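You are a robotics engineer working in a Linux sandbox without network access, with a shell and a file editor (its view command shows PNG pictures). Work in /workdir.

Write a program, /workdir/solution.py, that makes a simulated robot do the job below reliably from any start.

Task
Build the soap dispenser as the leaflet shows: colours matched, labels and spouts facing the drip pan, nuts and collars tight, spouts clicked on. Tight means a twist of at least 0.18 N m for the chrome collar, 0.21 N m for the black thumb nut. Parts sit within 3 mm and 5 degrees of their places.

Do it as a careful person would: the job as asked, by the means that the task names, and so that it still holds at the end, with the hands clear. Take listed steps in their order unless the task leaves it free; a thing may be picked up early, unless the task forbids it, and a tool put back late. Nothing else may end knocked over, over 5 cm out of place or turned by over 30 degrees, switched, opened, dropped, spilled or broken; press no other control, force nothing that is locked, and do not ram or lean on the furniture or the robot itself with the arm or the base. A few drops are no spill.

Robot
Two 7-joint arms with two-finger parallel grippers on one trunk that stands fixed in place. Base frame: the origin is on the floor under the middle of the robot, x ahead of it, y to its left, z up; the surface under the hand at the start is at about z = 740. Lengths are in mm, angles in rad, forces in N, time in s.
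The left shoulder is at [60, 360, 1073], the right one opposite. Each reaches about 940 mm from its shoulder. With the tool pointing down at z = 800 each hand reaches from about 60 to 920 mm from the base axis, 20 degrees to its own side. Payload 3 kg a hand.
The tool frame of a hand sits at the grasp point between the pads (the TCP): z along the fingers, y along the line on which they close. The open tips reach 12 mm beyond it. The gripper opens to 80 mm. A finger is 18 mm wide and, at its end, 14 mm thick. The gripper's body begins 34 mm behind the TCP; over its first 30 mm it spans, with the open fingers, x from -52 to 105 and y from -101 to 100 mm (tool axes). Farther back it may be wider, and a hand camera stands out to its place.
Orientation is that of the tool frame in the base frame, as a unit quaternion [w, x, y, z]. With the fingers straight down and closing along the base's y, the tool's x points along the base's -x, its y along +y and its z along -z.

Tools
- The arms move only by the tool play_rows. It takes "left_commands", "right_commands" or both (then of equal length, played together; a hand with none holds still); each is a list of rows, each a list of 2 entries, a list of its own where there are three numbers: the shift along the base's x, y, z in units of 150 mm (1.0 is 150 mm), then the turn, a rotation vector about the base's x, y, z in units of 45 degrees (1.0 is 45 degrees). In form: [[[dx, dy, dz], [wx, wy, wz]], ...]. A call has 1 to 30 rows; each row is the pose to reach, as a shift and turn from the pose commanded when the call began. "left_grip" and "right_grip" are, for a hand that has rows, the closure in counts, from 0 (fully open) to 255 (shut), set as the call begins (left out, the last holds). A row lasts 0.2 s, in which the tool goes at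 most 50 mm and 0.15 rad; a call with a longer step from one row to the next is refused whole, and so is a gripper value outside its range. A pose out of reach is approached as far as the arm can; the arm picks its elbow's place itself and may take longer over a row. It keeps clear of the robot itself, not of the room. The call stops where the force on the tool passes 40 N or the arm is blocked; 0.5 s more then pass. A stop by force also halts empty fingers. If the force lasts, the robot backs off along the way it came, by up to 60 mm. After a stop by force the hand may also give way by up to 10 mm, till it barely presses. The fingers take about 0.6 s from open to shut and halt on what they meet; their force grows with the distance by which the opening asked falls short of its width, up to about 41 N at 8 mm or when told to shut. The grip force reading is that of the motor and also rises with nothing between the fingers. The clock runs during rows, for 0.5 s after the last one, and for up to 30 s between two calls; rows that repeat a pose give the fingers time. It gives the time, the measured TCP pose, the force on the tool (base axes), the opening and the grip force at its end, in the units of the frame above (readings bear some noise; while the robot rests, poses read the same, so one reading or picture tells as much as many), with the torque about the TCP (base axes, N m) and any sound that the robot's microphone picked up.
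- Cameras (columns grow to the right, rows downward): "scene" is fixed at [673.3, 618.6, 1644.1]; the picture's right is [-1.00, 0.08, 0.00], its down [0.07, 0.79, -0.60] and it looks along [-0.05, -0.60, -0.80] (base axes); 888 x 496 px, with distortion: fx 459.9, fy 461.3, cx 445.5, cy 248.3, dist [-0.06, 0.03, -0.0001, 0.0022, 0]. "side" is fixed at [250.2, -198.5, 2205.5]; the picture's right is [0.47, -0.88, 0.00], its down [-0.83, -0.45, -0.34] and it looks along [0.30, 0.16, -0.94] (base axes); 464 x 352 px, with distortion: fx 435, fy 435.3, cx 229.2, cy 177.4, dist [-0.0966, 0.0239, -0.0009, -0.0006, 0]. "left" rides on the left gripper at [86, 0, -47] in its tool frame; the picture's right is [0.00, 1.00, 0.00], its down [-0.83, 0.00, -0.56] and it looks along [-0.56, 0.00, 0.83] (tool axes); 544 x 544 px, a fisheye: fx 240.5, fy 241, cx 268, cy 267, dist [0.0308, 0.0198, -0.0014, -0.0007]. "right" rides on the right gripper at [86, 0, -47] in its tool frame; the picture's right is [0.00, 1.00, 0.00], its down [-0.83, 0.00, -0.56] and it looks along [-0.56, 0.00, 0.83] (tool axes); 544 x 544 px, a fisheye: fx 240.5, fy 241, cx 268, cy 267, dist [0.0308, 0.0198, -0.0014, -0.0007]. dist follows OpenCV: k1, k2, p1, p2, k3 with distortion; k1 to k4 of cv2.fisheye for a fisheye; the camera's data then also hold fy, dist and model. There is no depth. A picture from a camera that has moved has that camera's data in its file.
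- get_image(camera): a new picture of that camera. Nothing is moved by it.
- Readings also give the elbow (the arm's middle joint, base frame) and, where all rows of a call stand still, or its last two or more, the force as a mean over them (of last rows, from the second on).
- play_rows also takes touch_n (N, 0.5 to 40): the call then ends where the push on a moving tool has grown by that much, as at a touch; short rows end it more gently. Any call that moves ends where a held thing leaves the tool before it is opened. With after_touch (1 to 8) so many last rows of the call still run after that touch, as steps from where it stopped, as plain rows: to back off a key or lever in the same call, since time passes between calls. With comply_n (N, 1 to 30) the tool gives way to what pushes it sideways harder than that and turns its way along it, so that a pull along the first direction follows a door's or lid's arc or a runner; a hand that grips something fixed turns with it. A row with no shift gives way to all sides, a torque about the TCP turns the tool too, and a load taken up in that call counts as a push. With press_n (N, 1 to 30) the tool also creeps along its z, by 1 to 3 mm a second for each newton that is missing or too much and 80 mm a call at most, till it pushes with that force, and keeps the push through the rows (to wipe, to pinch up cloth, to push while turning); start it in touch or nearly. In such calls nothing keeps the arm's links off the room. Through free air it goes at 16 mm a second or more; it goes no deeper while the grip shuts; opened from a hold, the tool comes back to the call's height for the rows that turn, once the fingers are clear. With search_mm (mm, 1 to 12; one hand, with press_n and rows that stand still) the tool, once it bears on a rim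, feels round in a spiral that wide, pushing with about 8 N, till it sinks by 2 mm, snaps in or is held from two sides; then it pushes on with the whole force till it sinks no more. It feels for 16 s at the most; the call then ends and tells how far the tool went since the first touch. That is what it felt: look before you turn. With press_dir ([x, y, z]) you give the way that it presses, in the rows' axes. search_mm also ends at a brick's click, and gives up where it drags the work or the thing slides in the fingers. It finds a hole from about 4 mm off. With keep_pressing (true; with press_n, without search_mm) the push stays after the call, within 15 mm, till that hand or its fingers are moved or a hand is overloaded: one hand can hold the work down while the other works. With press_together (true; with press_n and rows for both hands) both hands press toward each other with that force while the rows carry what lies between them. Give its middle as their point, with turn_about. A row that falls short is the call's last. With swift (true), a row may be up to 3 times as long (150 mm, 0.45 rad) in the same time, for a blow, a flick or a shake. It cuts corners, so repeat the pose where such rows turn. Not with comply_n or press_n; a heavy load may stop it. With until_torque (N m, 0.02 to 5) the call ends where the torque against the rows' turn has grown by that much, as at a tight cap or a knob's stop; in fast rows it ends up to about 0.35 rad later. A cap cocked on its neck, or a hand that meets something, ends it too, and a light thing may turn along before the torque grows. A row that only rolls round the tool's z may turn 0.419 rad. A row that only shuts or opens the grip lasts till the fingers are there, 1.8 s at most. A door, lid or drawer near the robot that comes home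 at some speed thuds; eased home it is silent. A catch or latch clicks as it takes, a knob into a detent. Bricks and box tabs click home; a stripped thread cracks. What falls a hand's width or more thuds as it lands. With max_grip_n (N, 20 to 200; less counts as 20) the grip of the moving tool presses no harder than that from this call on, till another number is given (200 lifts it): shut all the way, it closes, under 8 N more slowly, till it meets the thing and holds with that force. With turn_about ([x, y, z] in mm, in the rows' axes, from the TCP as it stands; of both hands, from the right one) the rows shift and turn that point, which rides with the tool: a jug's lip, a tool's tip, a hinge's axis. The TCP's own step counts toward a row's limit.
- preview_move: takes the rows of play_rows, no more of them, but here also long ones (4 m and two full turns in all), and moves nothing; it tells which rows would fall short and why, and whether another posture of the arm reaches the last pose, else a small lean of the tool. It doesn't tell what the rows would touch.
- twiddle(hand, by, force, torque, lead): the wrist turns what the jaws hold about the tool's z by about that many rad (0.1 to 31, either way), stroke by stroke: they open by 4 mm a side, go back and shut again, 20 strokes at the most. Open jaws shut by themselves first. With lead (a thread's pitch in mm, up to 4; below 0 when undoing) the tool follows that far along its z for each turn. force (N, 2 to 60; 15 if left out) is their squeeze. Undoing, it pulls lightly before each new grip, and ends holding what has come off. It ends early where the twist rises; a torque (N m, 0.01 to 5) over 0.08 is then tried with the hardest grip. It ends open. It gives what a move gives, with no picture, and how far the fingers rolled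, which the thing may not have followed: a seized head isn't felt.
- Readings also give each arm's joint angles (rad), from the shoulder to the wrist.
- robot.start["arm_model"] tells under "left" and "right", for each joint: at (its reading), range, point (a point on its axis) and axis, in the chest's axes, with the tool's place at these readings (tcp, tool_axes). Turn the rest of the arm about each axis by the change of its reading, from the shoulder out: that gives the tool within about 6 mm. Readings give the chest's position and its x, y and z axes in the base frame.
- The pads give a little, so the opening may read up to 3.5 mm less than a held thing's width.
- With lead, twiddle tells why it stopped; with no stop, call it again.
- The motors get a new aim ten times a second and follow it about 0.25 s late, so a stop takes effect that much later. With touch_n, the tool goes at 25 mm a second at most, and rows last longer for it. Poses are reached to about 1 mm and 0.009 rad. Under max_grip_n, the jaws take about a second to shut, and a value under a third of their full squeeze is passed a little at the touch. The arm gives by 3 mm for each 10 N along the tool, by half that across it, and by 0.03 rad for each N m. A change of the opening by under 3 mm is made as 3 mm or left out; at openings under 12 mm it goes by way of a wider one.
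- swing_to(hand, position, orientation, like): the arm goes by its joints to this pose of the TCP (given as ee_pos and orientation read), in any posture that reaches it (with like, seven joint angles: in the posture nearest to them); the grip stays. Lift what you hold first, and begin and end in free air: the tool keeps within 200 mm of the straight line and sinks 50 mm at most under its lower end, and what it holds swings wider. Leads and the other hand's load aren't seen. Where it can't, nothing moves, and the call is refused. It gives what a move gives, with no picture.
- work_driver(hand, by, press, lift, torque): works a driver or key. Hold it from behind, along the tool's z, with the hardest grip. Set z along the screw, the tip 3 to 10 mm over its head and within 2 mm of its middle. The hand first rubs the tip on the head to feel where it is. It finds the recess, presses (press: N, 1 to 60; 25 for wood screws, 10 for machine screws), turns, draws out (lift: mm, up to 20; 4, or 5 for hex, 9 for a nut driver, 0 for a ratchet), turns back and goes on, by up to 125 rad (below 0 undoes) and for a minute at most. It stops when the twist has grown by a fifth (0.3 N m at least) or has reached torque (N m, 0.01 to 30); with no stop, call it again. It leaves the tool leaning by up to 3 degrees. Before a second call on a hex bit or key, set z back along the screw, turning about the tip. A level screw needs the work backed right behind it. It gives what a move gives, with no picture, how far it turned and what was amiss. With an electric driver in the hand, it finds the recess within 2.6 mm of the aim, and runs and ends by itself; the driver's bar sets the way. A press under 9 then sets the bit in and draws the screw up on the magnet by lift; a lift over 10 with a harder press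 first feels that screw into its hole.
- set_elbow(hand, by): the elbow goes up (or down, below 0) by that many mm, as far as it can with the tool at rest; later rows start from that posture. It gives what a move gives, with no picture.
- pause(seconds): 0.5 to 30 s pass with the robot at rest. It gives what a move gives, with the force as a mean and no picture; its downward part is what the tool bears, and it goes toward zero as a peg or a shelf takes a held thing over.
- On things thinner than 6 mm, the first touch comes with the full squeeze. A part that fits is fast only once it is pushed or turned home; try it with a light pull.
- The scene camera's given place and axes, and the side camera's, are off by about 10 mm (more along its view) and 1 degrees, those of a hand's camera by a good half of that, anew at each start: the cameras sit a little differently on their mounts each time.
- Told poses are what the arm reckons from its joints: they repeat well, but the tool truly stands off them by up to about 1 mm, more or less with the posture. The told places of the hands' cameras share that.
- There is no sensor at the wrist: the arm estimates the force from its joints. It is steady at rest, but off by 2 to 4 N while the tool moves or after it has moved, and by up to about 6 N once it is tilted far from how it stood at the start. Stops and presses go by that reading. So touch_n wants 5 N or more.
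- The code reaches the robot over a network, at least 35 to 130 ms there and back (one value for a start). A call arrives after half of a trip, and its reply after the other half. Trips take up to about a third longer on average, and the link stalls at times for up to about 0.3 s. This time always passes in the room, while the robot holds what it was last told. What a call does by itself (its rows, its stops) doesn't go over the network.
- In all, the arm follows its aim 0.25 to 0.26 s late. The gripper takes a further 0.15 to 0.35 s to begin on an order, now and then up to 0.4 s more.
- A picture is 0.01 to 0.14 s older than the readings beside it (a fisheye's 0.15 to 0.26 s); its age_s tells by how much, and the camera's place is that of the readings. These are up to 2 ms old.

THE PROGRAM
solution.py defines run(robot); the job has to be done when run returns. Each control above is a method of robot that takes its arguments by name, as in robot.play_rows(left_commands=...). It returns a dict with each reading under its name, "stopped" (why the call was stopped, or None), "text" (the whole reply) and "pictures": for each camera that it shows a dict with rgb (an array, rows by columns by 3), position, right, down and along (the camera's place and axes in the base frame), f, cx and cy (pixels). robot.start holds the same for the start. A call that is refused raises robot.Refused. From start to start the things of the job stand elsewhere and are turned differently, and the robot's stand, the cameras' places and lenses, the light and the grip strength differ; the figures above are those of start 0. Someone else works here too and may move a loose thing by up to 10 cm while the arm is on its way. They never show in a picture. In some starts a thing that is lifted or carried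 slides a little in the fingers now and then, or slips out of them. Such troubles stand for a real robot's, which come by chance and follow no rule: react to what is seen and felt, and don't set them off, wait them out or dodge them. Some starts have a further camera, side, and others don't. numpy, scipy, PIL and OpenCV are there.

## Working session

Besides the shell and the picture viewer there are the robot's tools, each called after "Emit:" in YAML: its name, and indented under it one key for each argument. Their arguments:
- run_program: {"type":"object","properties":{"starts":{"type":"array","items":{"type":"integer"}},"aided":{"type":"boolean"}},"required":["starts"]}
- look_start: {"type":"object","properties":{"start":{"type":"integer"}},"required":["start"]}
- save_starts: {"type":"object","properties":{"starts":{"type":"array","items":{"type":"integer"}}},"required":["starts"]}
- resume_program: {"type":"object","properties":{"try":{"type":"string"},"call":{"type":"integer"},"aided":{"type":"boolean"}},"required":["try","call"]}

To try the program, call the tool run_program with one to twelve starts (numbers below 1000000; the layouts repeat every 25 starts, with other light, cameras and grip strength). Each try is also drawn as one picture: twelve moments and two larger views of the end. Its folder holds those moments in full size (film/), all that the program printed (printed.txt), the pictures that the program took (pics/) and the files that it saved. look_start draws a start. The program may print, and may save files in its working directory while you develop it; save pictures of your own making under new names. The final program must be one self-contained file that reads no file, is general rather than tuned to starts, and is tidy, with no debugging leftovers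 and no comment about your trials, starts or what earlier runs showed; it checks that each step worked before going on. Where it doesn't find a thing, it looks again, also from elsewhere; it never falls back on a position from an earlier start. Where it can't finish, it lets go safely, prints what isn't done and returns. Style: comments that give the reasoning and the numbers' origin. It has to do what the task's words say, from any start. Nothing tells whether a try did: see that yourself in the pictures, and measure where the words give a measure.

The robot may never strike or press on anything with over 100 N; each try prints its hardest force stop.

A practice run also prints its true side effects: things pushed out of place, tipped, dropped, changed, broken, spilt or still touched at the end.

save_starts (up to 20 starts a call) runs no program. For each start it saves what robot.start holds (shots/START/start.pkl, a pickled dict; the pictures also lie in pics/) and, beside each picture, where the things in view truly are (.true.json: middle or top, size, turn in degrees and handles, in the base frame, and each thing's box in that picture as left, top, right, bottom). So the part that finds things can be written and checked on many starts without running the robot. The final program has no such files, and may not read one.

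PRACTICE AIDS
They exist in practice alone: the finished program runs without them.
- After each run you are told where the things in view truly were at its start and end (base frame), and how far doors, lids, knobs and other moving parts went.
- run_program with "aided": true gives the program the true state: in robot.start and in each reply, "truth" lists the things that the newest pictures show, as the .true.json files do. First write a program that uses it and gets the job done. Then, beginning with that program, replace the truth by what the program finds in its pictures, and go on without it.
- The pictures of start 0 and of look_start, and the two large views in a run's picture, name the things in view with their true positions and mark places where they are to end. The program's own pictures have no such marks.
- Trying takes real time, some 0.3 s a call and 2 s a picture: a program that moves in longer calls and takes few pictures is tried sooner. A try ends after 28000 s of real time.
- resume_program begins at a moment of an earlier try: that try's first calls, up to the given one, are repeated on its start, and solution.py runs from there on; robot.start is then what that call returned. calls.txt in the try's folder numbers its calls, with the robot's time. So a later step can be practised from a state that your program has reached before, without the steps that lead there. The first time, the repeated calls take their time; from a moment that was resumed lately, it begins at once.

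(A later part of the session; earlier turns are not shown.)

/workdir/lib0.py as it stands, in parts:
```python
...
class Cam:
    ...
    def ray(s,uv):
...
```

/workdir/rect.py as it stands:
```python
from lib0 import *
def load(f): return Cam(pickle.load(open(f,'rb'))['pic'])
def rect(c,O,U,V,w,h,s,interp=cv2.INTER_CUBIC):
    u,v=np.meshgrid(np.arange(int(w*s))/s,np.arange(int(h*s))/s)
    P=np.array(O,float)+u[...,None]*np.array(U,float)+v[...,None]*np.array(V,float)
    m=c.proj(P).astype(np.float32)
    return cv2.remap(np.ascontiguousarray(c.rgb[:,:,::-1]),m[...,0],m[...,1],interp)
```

View /workdir/v/a.png

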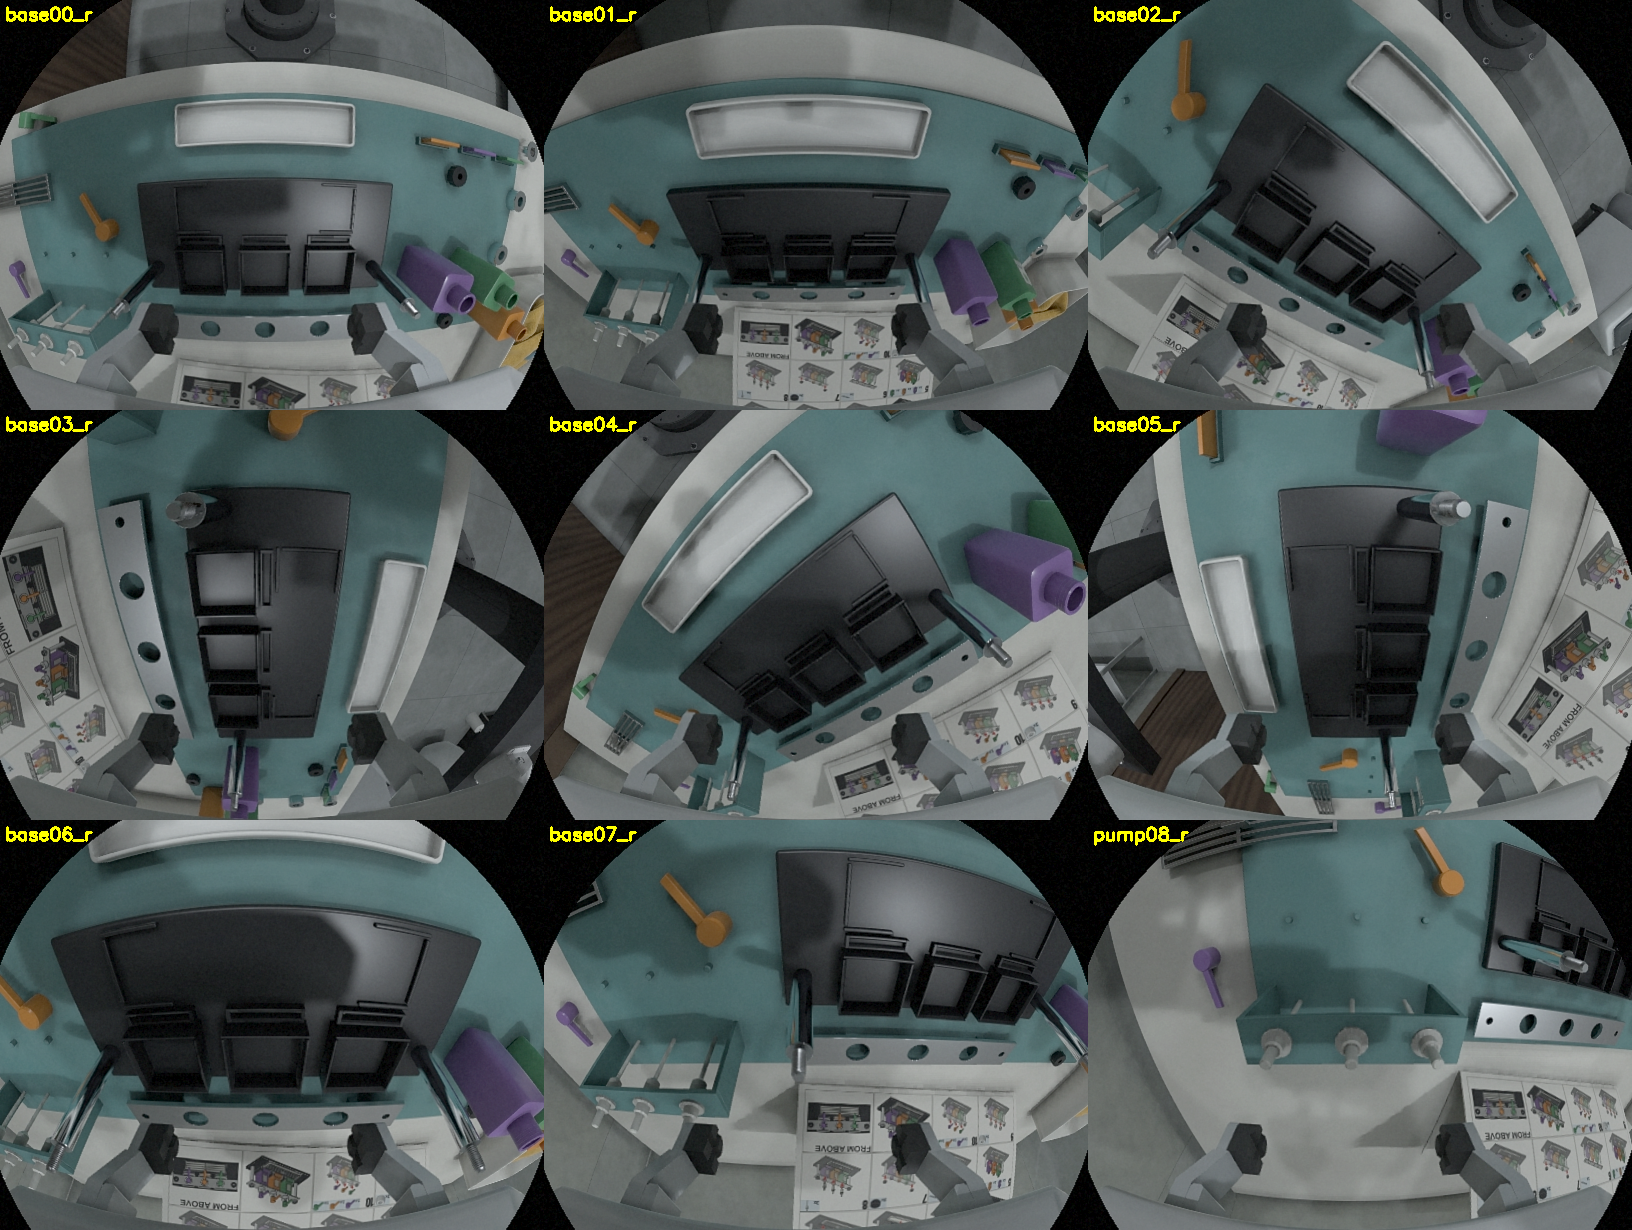

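View /workdir/v/b.png

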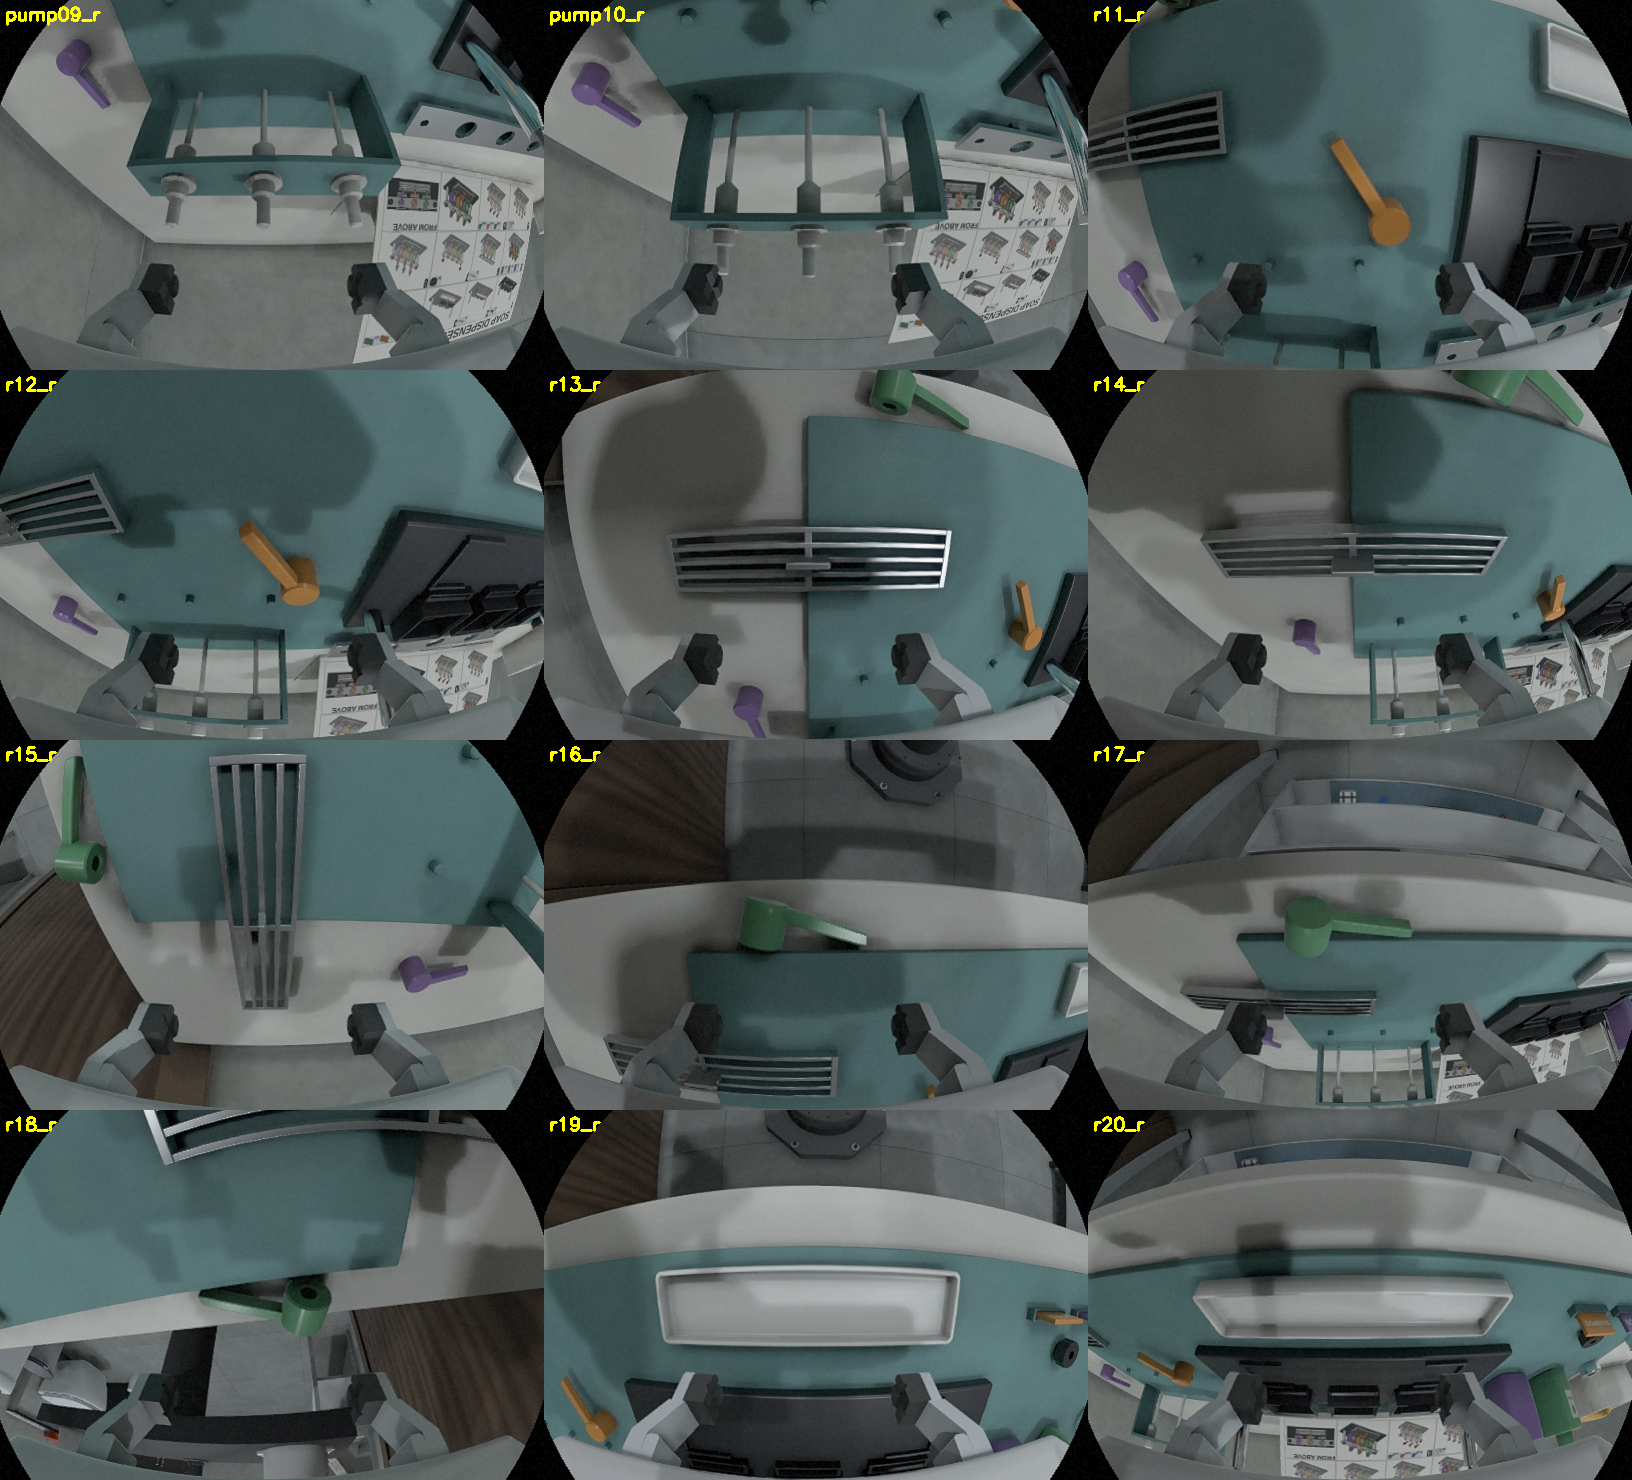

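View /workdir/v/c.png

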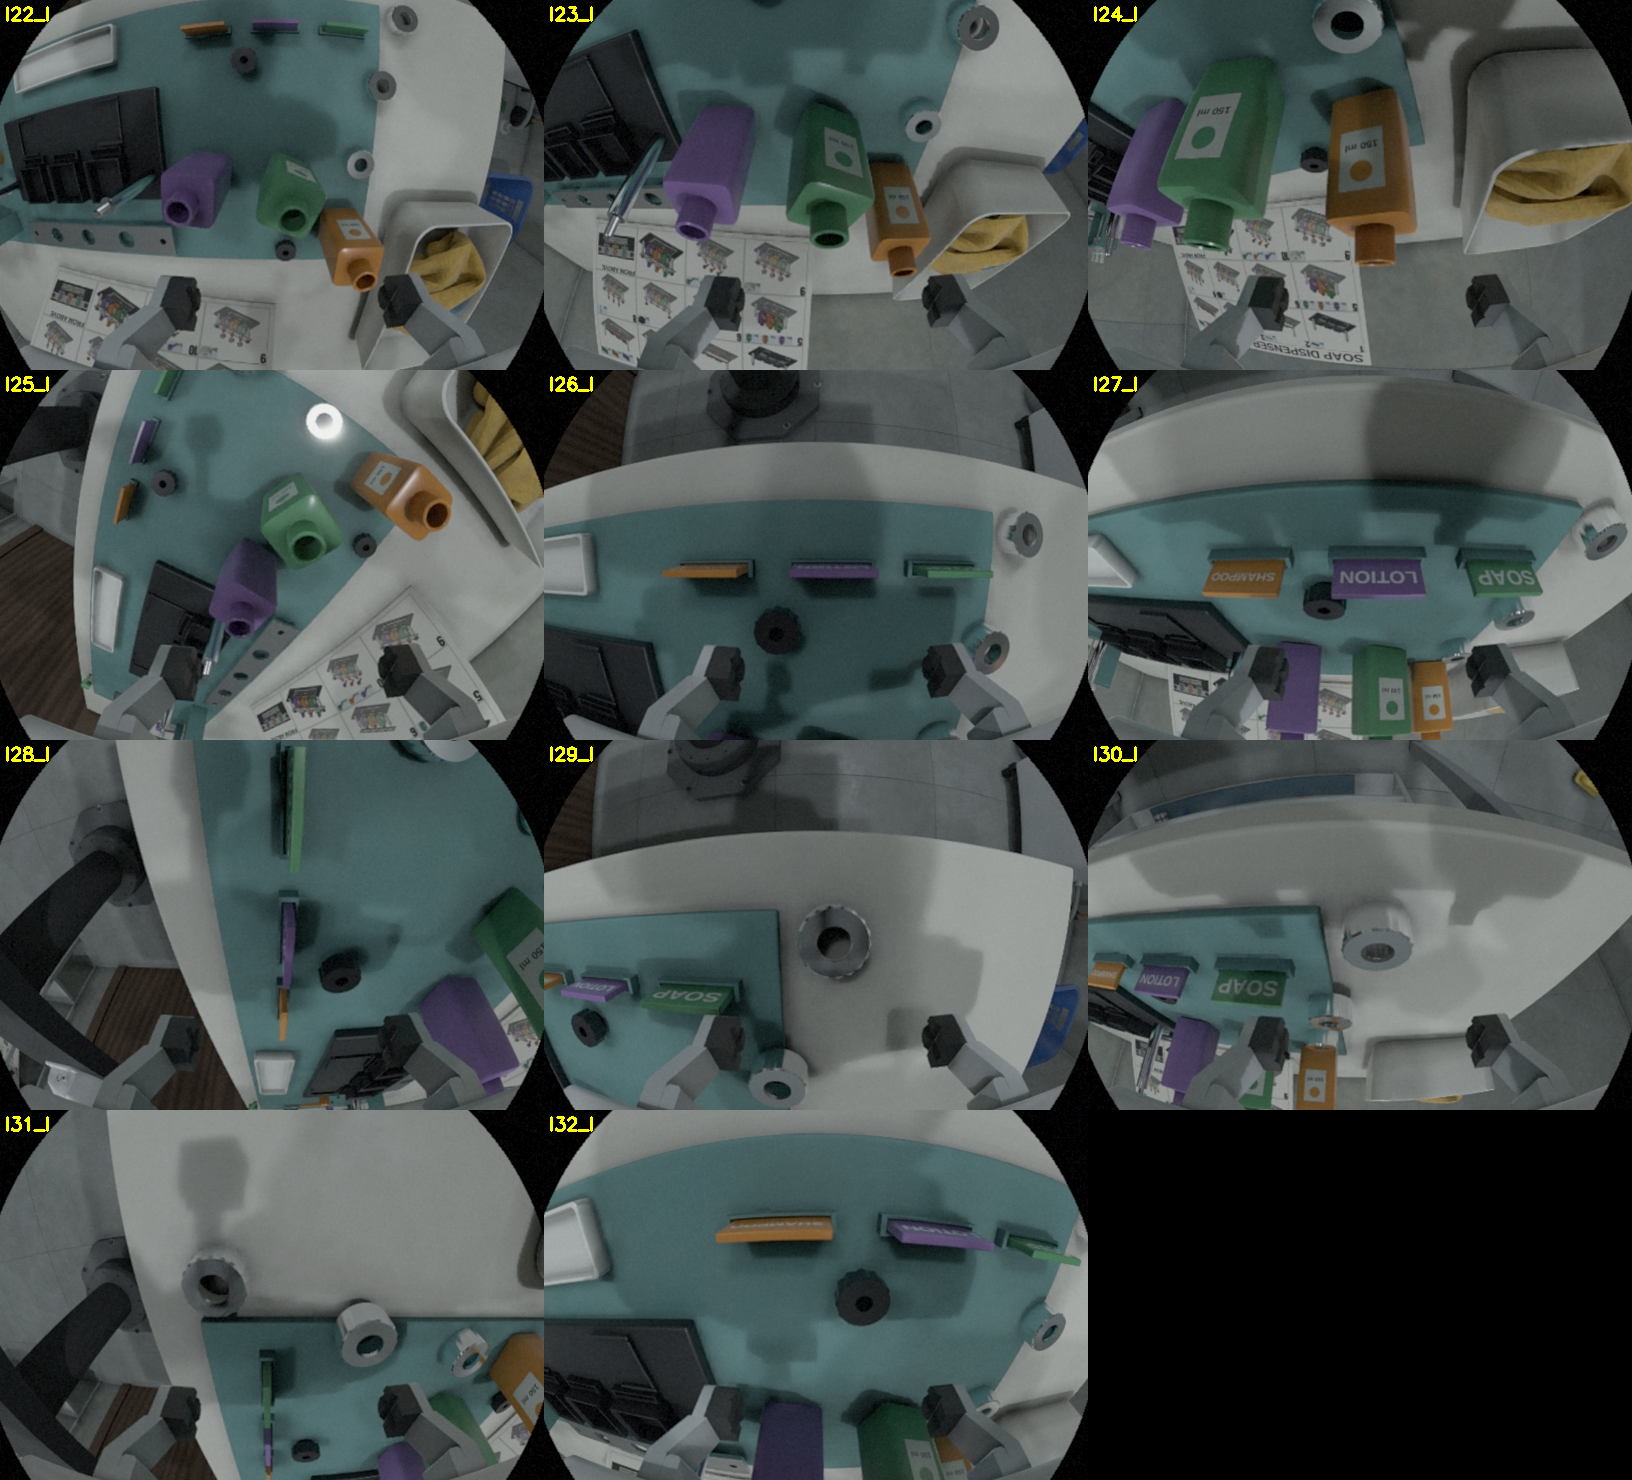

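View /workdir/v/d.png

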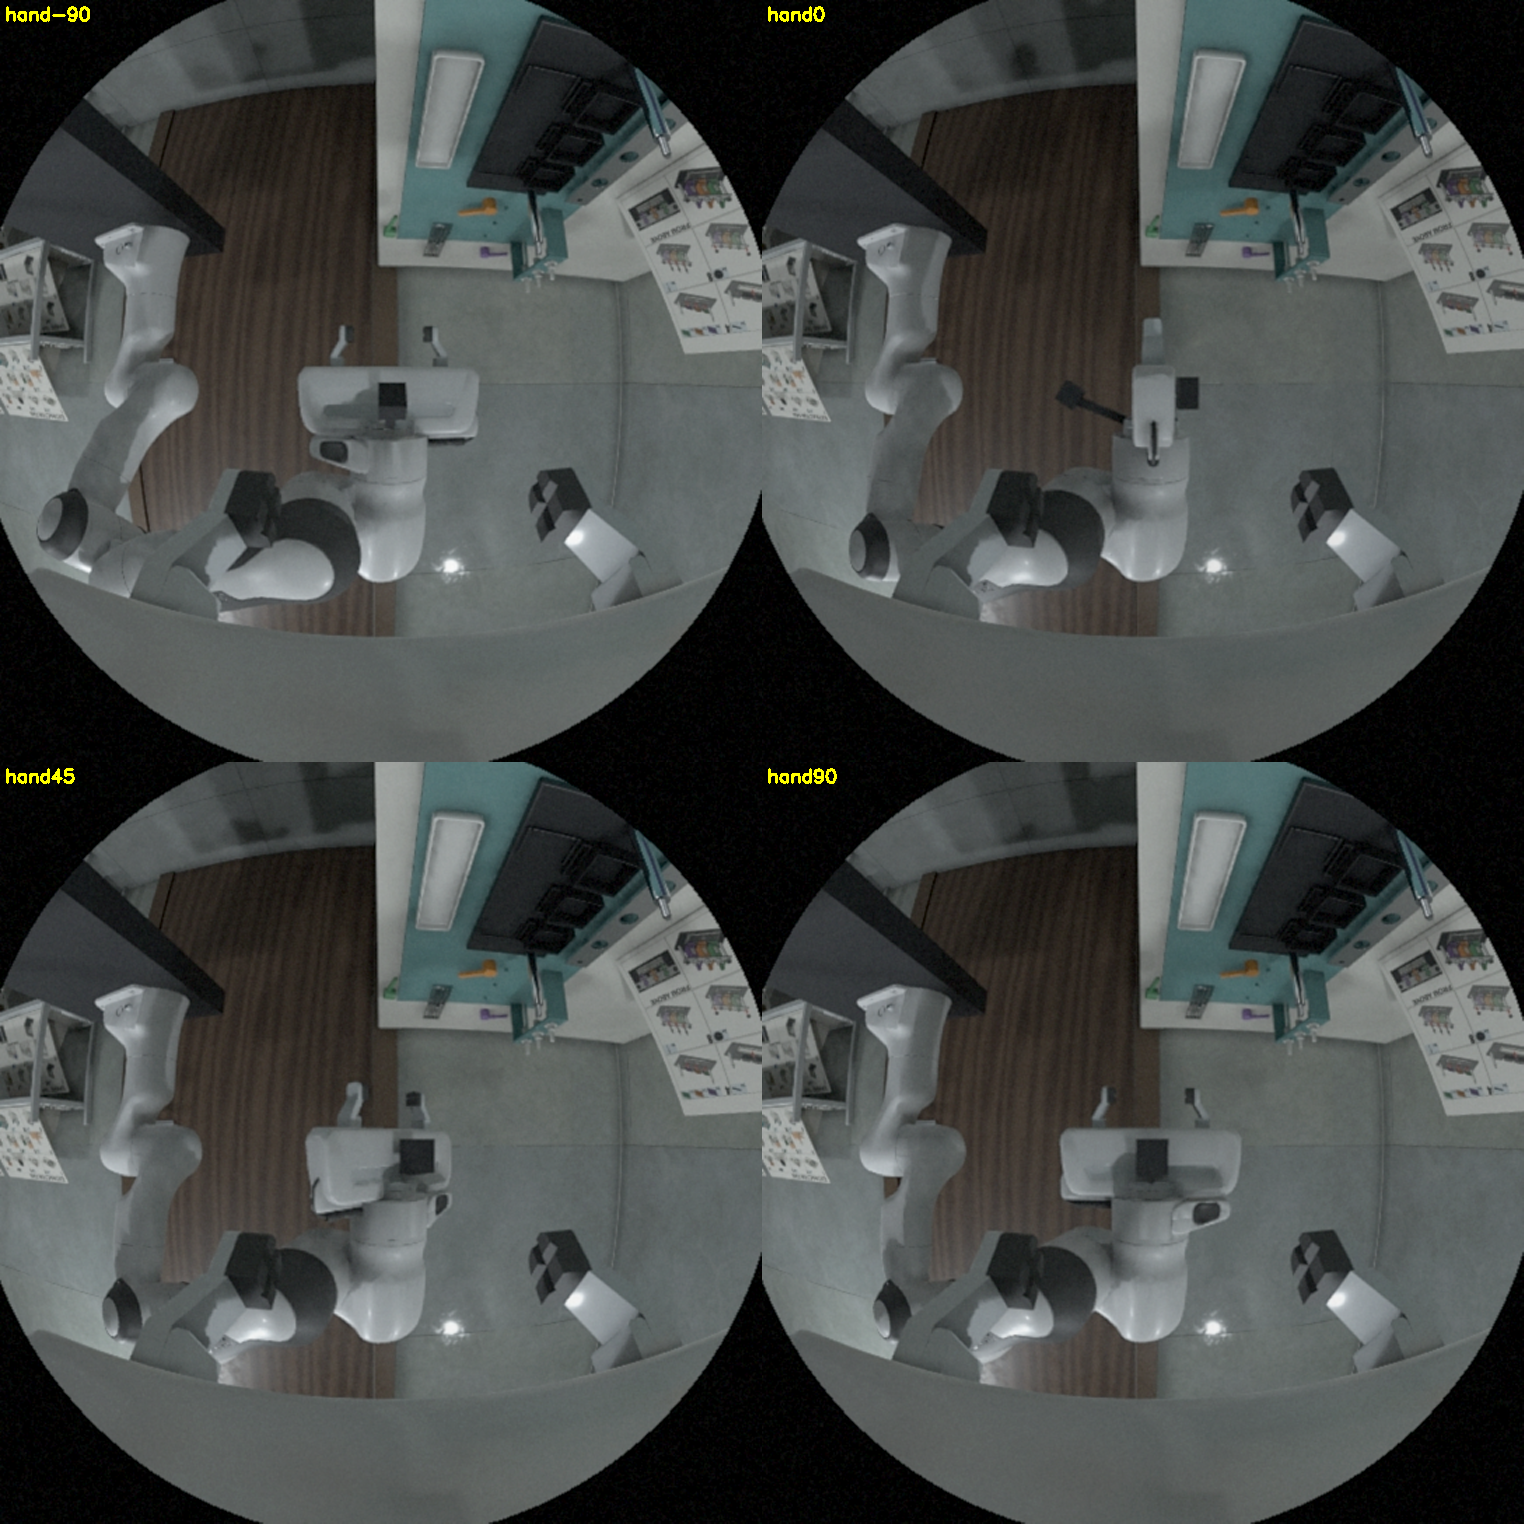

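```bash
cd /workdir; cat > ba.py <<'E'
from rect import *
import glob,itertools
from scipy.optimize import least_squares
CT=np.array([86,0,-47.])
def corr(c,x):
    # x: shift (mm) and turn (rad) in camera axes
    import copy; d=copy.copy(c); d.p=c.p+x[:3]@c.R; d.R=Rot.from_rotvec(x[3:6]).as_matrix().T@c.R
    if len(x)>6: d.f=c.f*(1+x[6]); d.fy=c.fy*(1+x[6]); d.cx=c.cx+x[7]; d.cy=c.cy+x[8]
    return d
def feats(c):
    sift=cv2.SIFT_create(contrastThreshold=0.012)
    g=cv2.cvtColor(c.rgb,cv2.COLOR_RGB2GRAY); m=np.zeros_like(g); cv2.circle(m,(268,267),280,255,-1); m[400:]=0; m[315:,110:205]=0; m[315:,335:460]=0
    g=(255*(g/255)**.6).astype(np.uint8)
    k,d=sift.detectAndCompute(g,m); return np.array([p.pt for p in k])-0.25,d
def epi(c1,c2,u1,u2):
    a,b=c1.ray(u1),c2.ray(u2); t=c2.p-c1.p; t=t/np.linalg.norm(t)
    n1=np.cross(t,a);n2=np.cross(t,b)
    return np.sum(n1*b,1)/np.sqrt((n1**2).sum(1)+(n2**2).sum(1))*240
if __name__=='__main__':
  for h in 'rl':
    fs=sorted(glob.glob(f'runs/004_start0/*_{h}.pkl'))+(glob.glob('runs/003_start0/l[0-5].pkl') if h=='r' else [])
    C=[load(f) for f in fs];F=[feats(c) for c in C];M=[]
    for i,j in itertools.combinations(range(len(C)),2):
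        if np.linalg.norm(C[i].p-C[j].p)<30: continue
        m=[a for a,b in cv2.BFMatcher().knnMatch(F[i][1],F[j][1],k=2) if a.distance<.7*b.distance]
        if len(m)<6: continue
        u1=F[i][0][[a.queryIdx for a in m]];u2=F[j][0][[a.trainIdx for a in m]]
        ok=abs(epi(C[i],C[j],u1,u2))<15
        if ok.sum()>4: M.append((i,j,u1[ok],u2[ok]))
    def res(x):
        D=[corr(c,x) for c in C]; return np.concatenate([epi(D[i],D[j],a,b) for i,j,a,b in M])
    for n in (6,9):
        x=np.zeros(n)
        for s in (4,1,.5): x=least_squares(res,x,loss='cauchy',f_scale=s,x_scale=[1,1,1,.01,.01,.01,.01,1,1][:n]).x
        r=res(x);print(h,len(r),np.median(abs(r)),x[:3].round(2),np.degrees(x[3:6]).round(2),x[6:].round(4))
        if n==6: np.save(f'he0_{h}.npy',x)
E
time python3 ba.py
```

```text
r 5050 0.3427163164570228 [ 2.12  6.51 -5.9 ] [-0.52  0.59  0.13] []
r 5050 0.34341380608517275 [ 2.03  5.91 -6.29] [-0.36  0.49  0.13] [ 0.0017 -0.5039 -0.9194]
l 407 0.39641875965239626 [-8.72  2.68  1.58] [ 0.2  -0.72 -0.19] []
l 407 0.3810931875557906 [-8.51  2.38  1.  ] [ 0.66 -0.59 -0.11] [ 1.6000e-03  7.2510e-01 -2.0737e+00]
real	0m18.971s
user	0m25.015s
sys	0m0.422s
```

```bash
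cd /workdir; cat > ortho.py <<'E'
from ba import *
HE={h:np.load(f'he0_{h}.npy') for h in 'rl'}
def L(n,d='runs/004_start0/'):
    f=glob.glob(d+f'*{n:02d}_[rl].pkl')[0]; return corr(load(f),HE[f[-5]])
def plane(c,ax,val,r1,r2,s,step=10,gamma=.6):
    """ax: the normal axis. picture right = first other axis, up = second."""
    o=[i for i in range(3) if i!=ax]; O=np.zeros(3);O[ax]=val;O[o[0]]=r1[0];O[o[1]]=r2[1]
    im=rect(c,O,np.eye(3)[o[0]],-np.eye(3)[o[1]],r1[1]-r1[0],r2[1]-r2[0],s)
    im=(255*(im/255)**gamma).astype(np.uint8); ov=im.copy()
    for a in range(int(np.ceil(r1[0]/step))*step,int(r1[1]),step):
        cv2.line(ov,(int((a-r1[0])*s),0),(int((a-r1[0])*s),9999),(0,255,255),1); cv2.putText(im,str(a),(int((a-r1[0])*s),12),0,.4,(0,0,255))
    for a in range(int(np.ceil(r2[0]/step))*step,int(r2[1]),step):
        cv2.line(ov,(0,int((r2[1]-a)*s)),(9999,int((r2[1]-a)*s)),(0,255,255),1); cv2.putText(im,str(a),(0,int((r2[1]-a)*s)),0,.4,(0,0,255))
    return cv2.addWeighted(im,.85,ov,.15,0)
E
python3 -c "
from ortho import *
cv2.imwrite('v/a.png',np.hstack([plane(L(3),2,756,(670,820),(-210,-20),5.5,gamma=.45),plane(L(5),2,756,(670,820),(-100,90),5.5,gamma=.45)]))
"
```

```text
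(no output)
```

View /workdir/v/a.png

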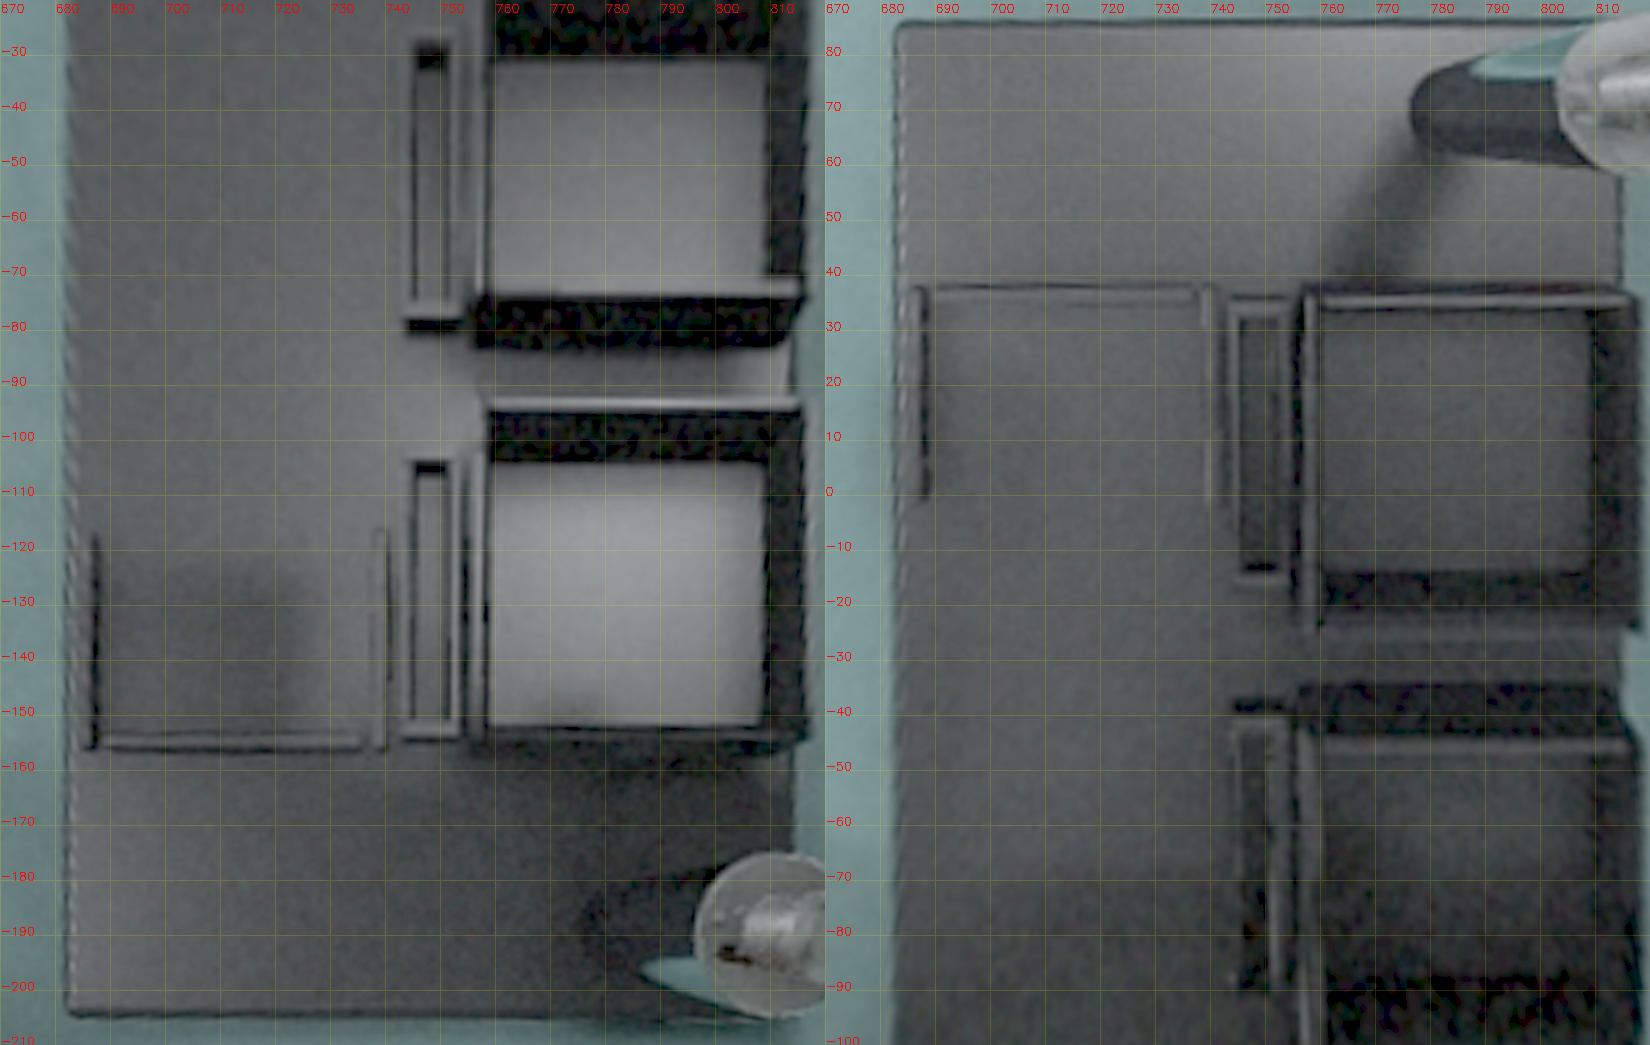

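```bash
cd /workdir; python3 -c "
from ortho import *
def pad(ims):
    h=max(i.shape[0] for i in ims); return np.hstack([cv2.copyMakeBorder(i,0,h-i.shape[0],0,4,0) for i in ims])
cv2.imwrite('v/a.png',pad([plane(L(10),0,858,(-370,-320),(745,880),7),plane(L(9),0,858,(-370,-320),(745,880),7),plane(L(24),0,853,(260,330),(740,875),7),plane(L(6),0,783,(45,95),(745,880),7)]))
cv2.imwrite('v/b.png',np.vstack([pad([plane(L(16),2,752,(545,600),(-410,-320),6),plane(L(13),2,752,(545,600),(-410,-320),6),plane(L(11),2,771,(670,750),(-320,-230),6),plane(L(15),2,753,(645,705),(-400,-310),6)])[:,:1500],pad([plane(L(29),2,758,(577,627),(332,382),9),plane(L(26),2,762,(645,695),(165,215),9),plane(L(32),2,762,(645,695),(165,215),9),np.zeros((10,400,3),np.uint8)])[:,:1500]]))
"
```

```text
(no output)
```

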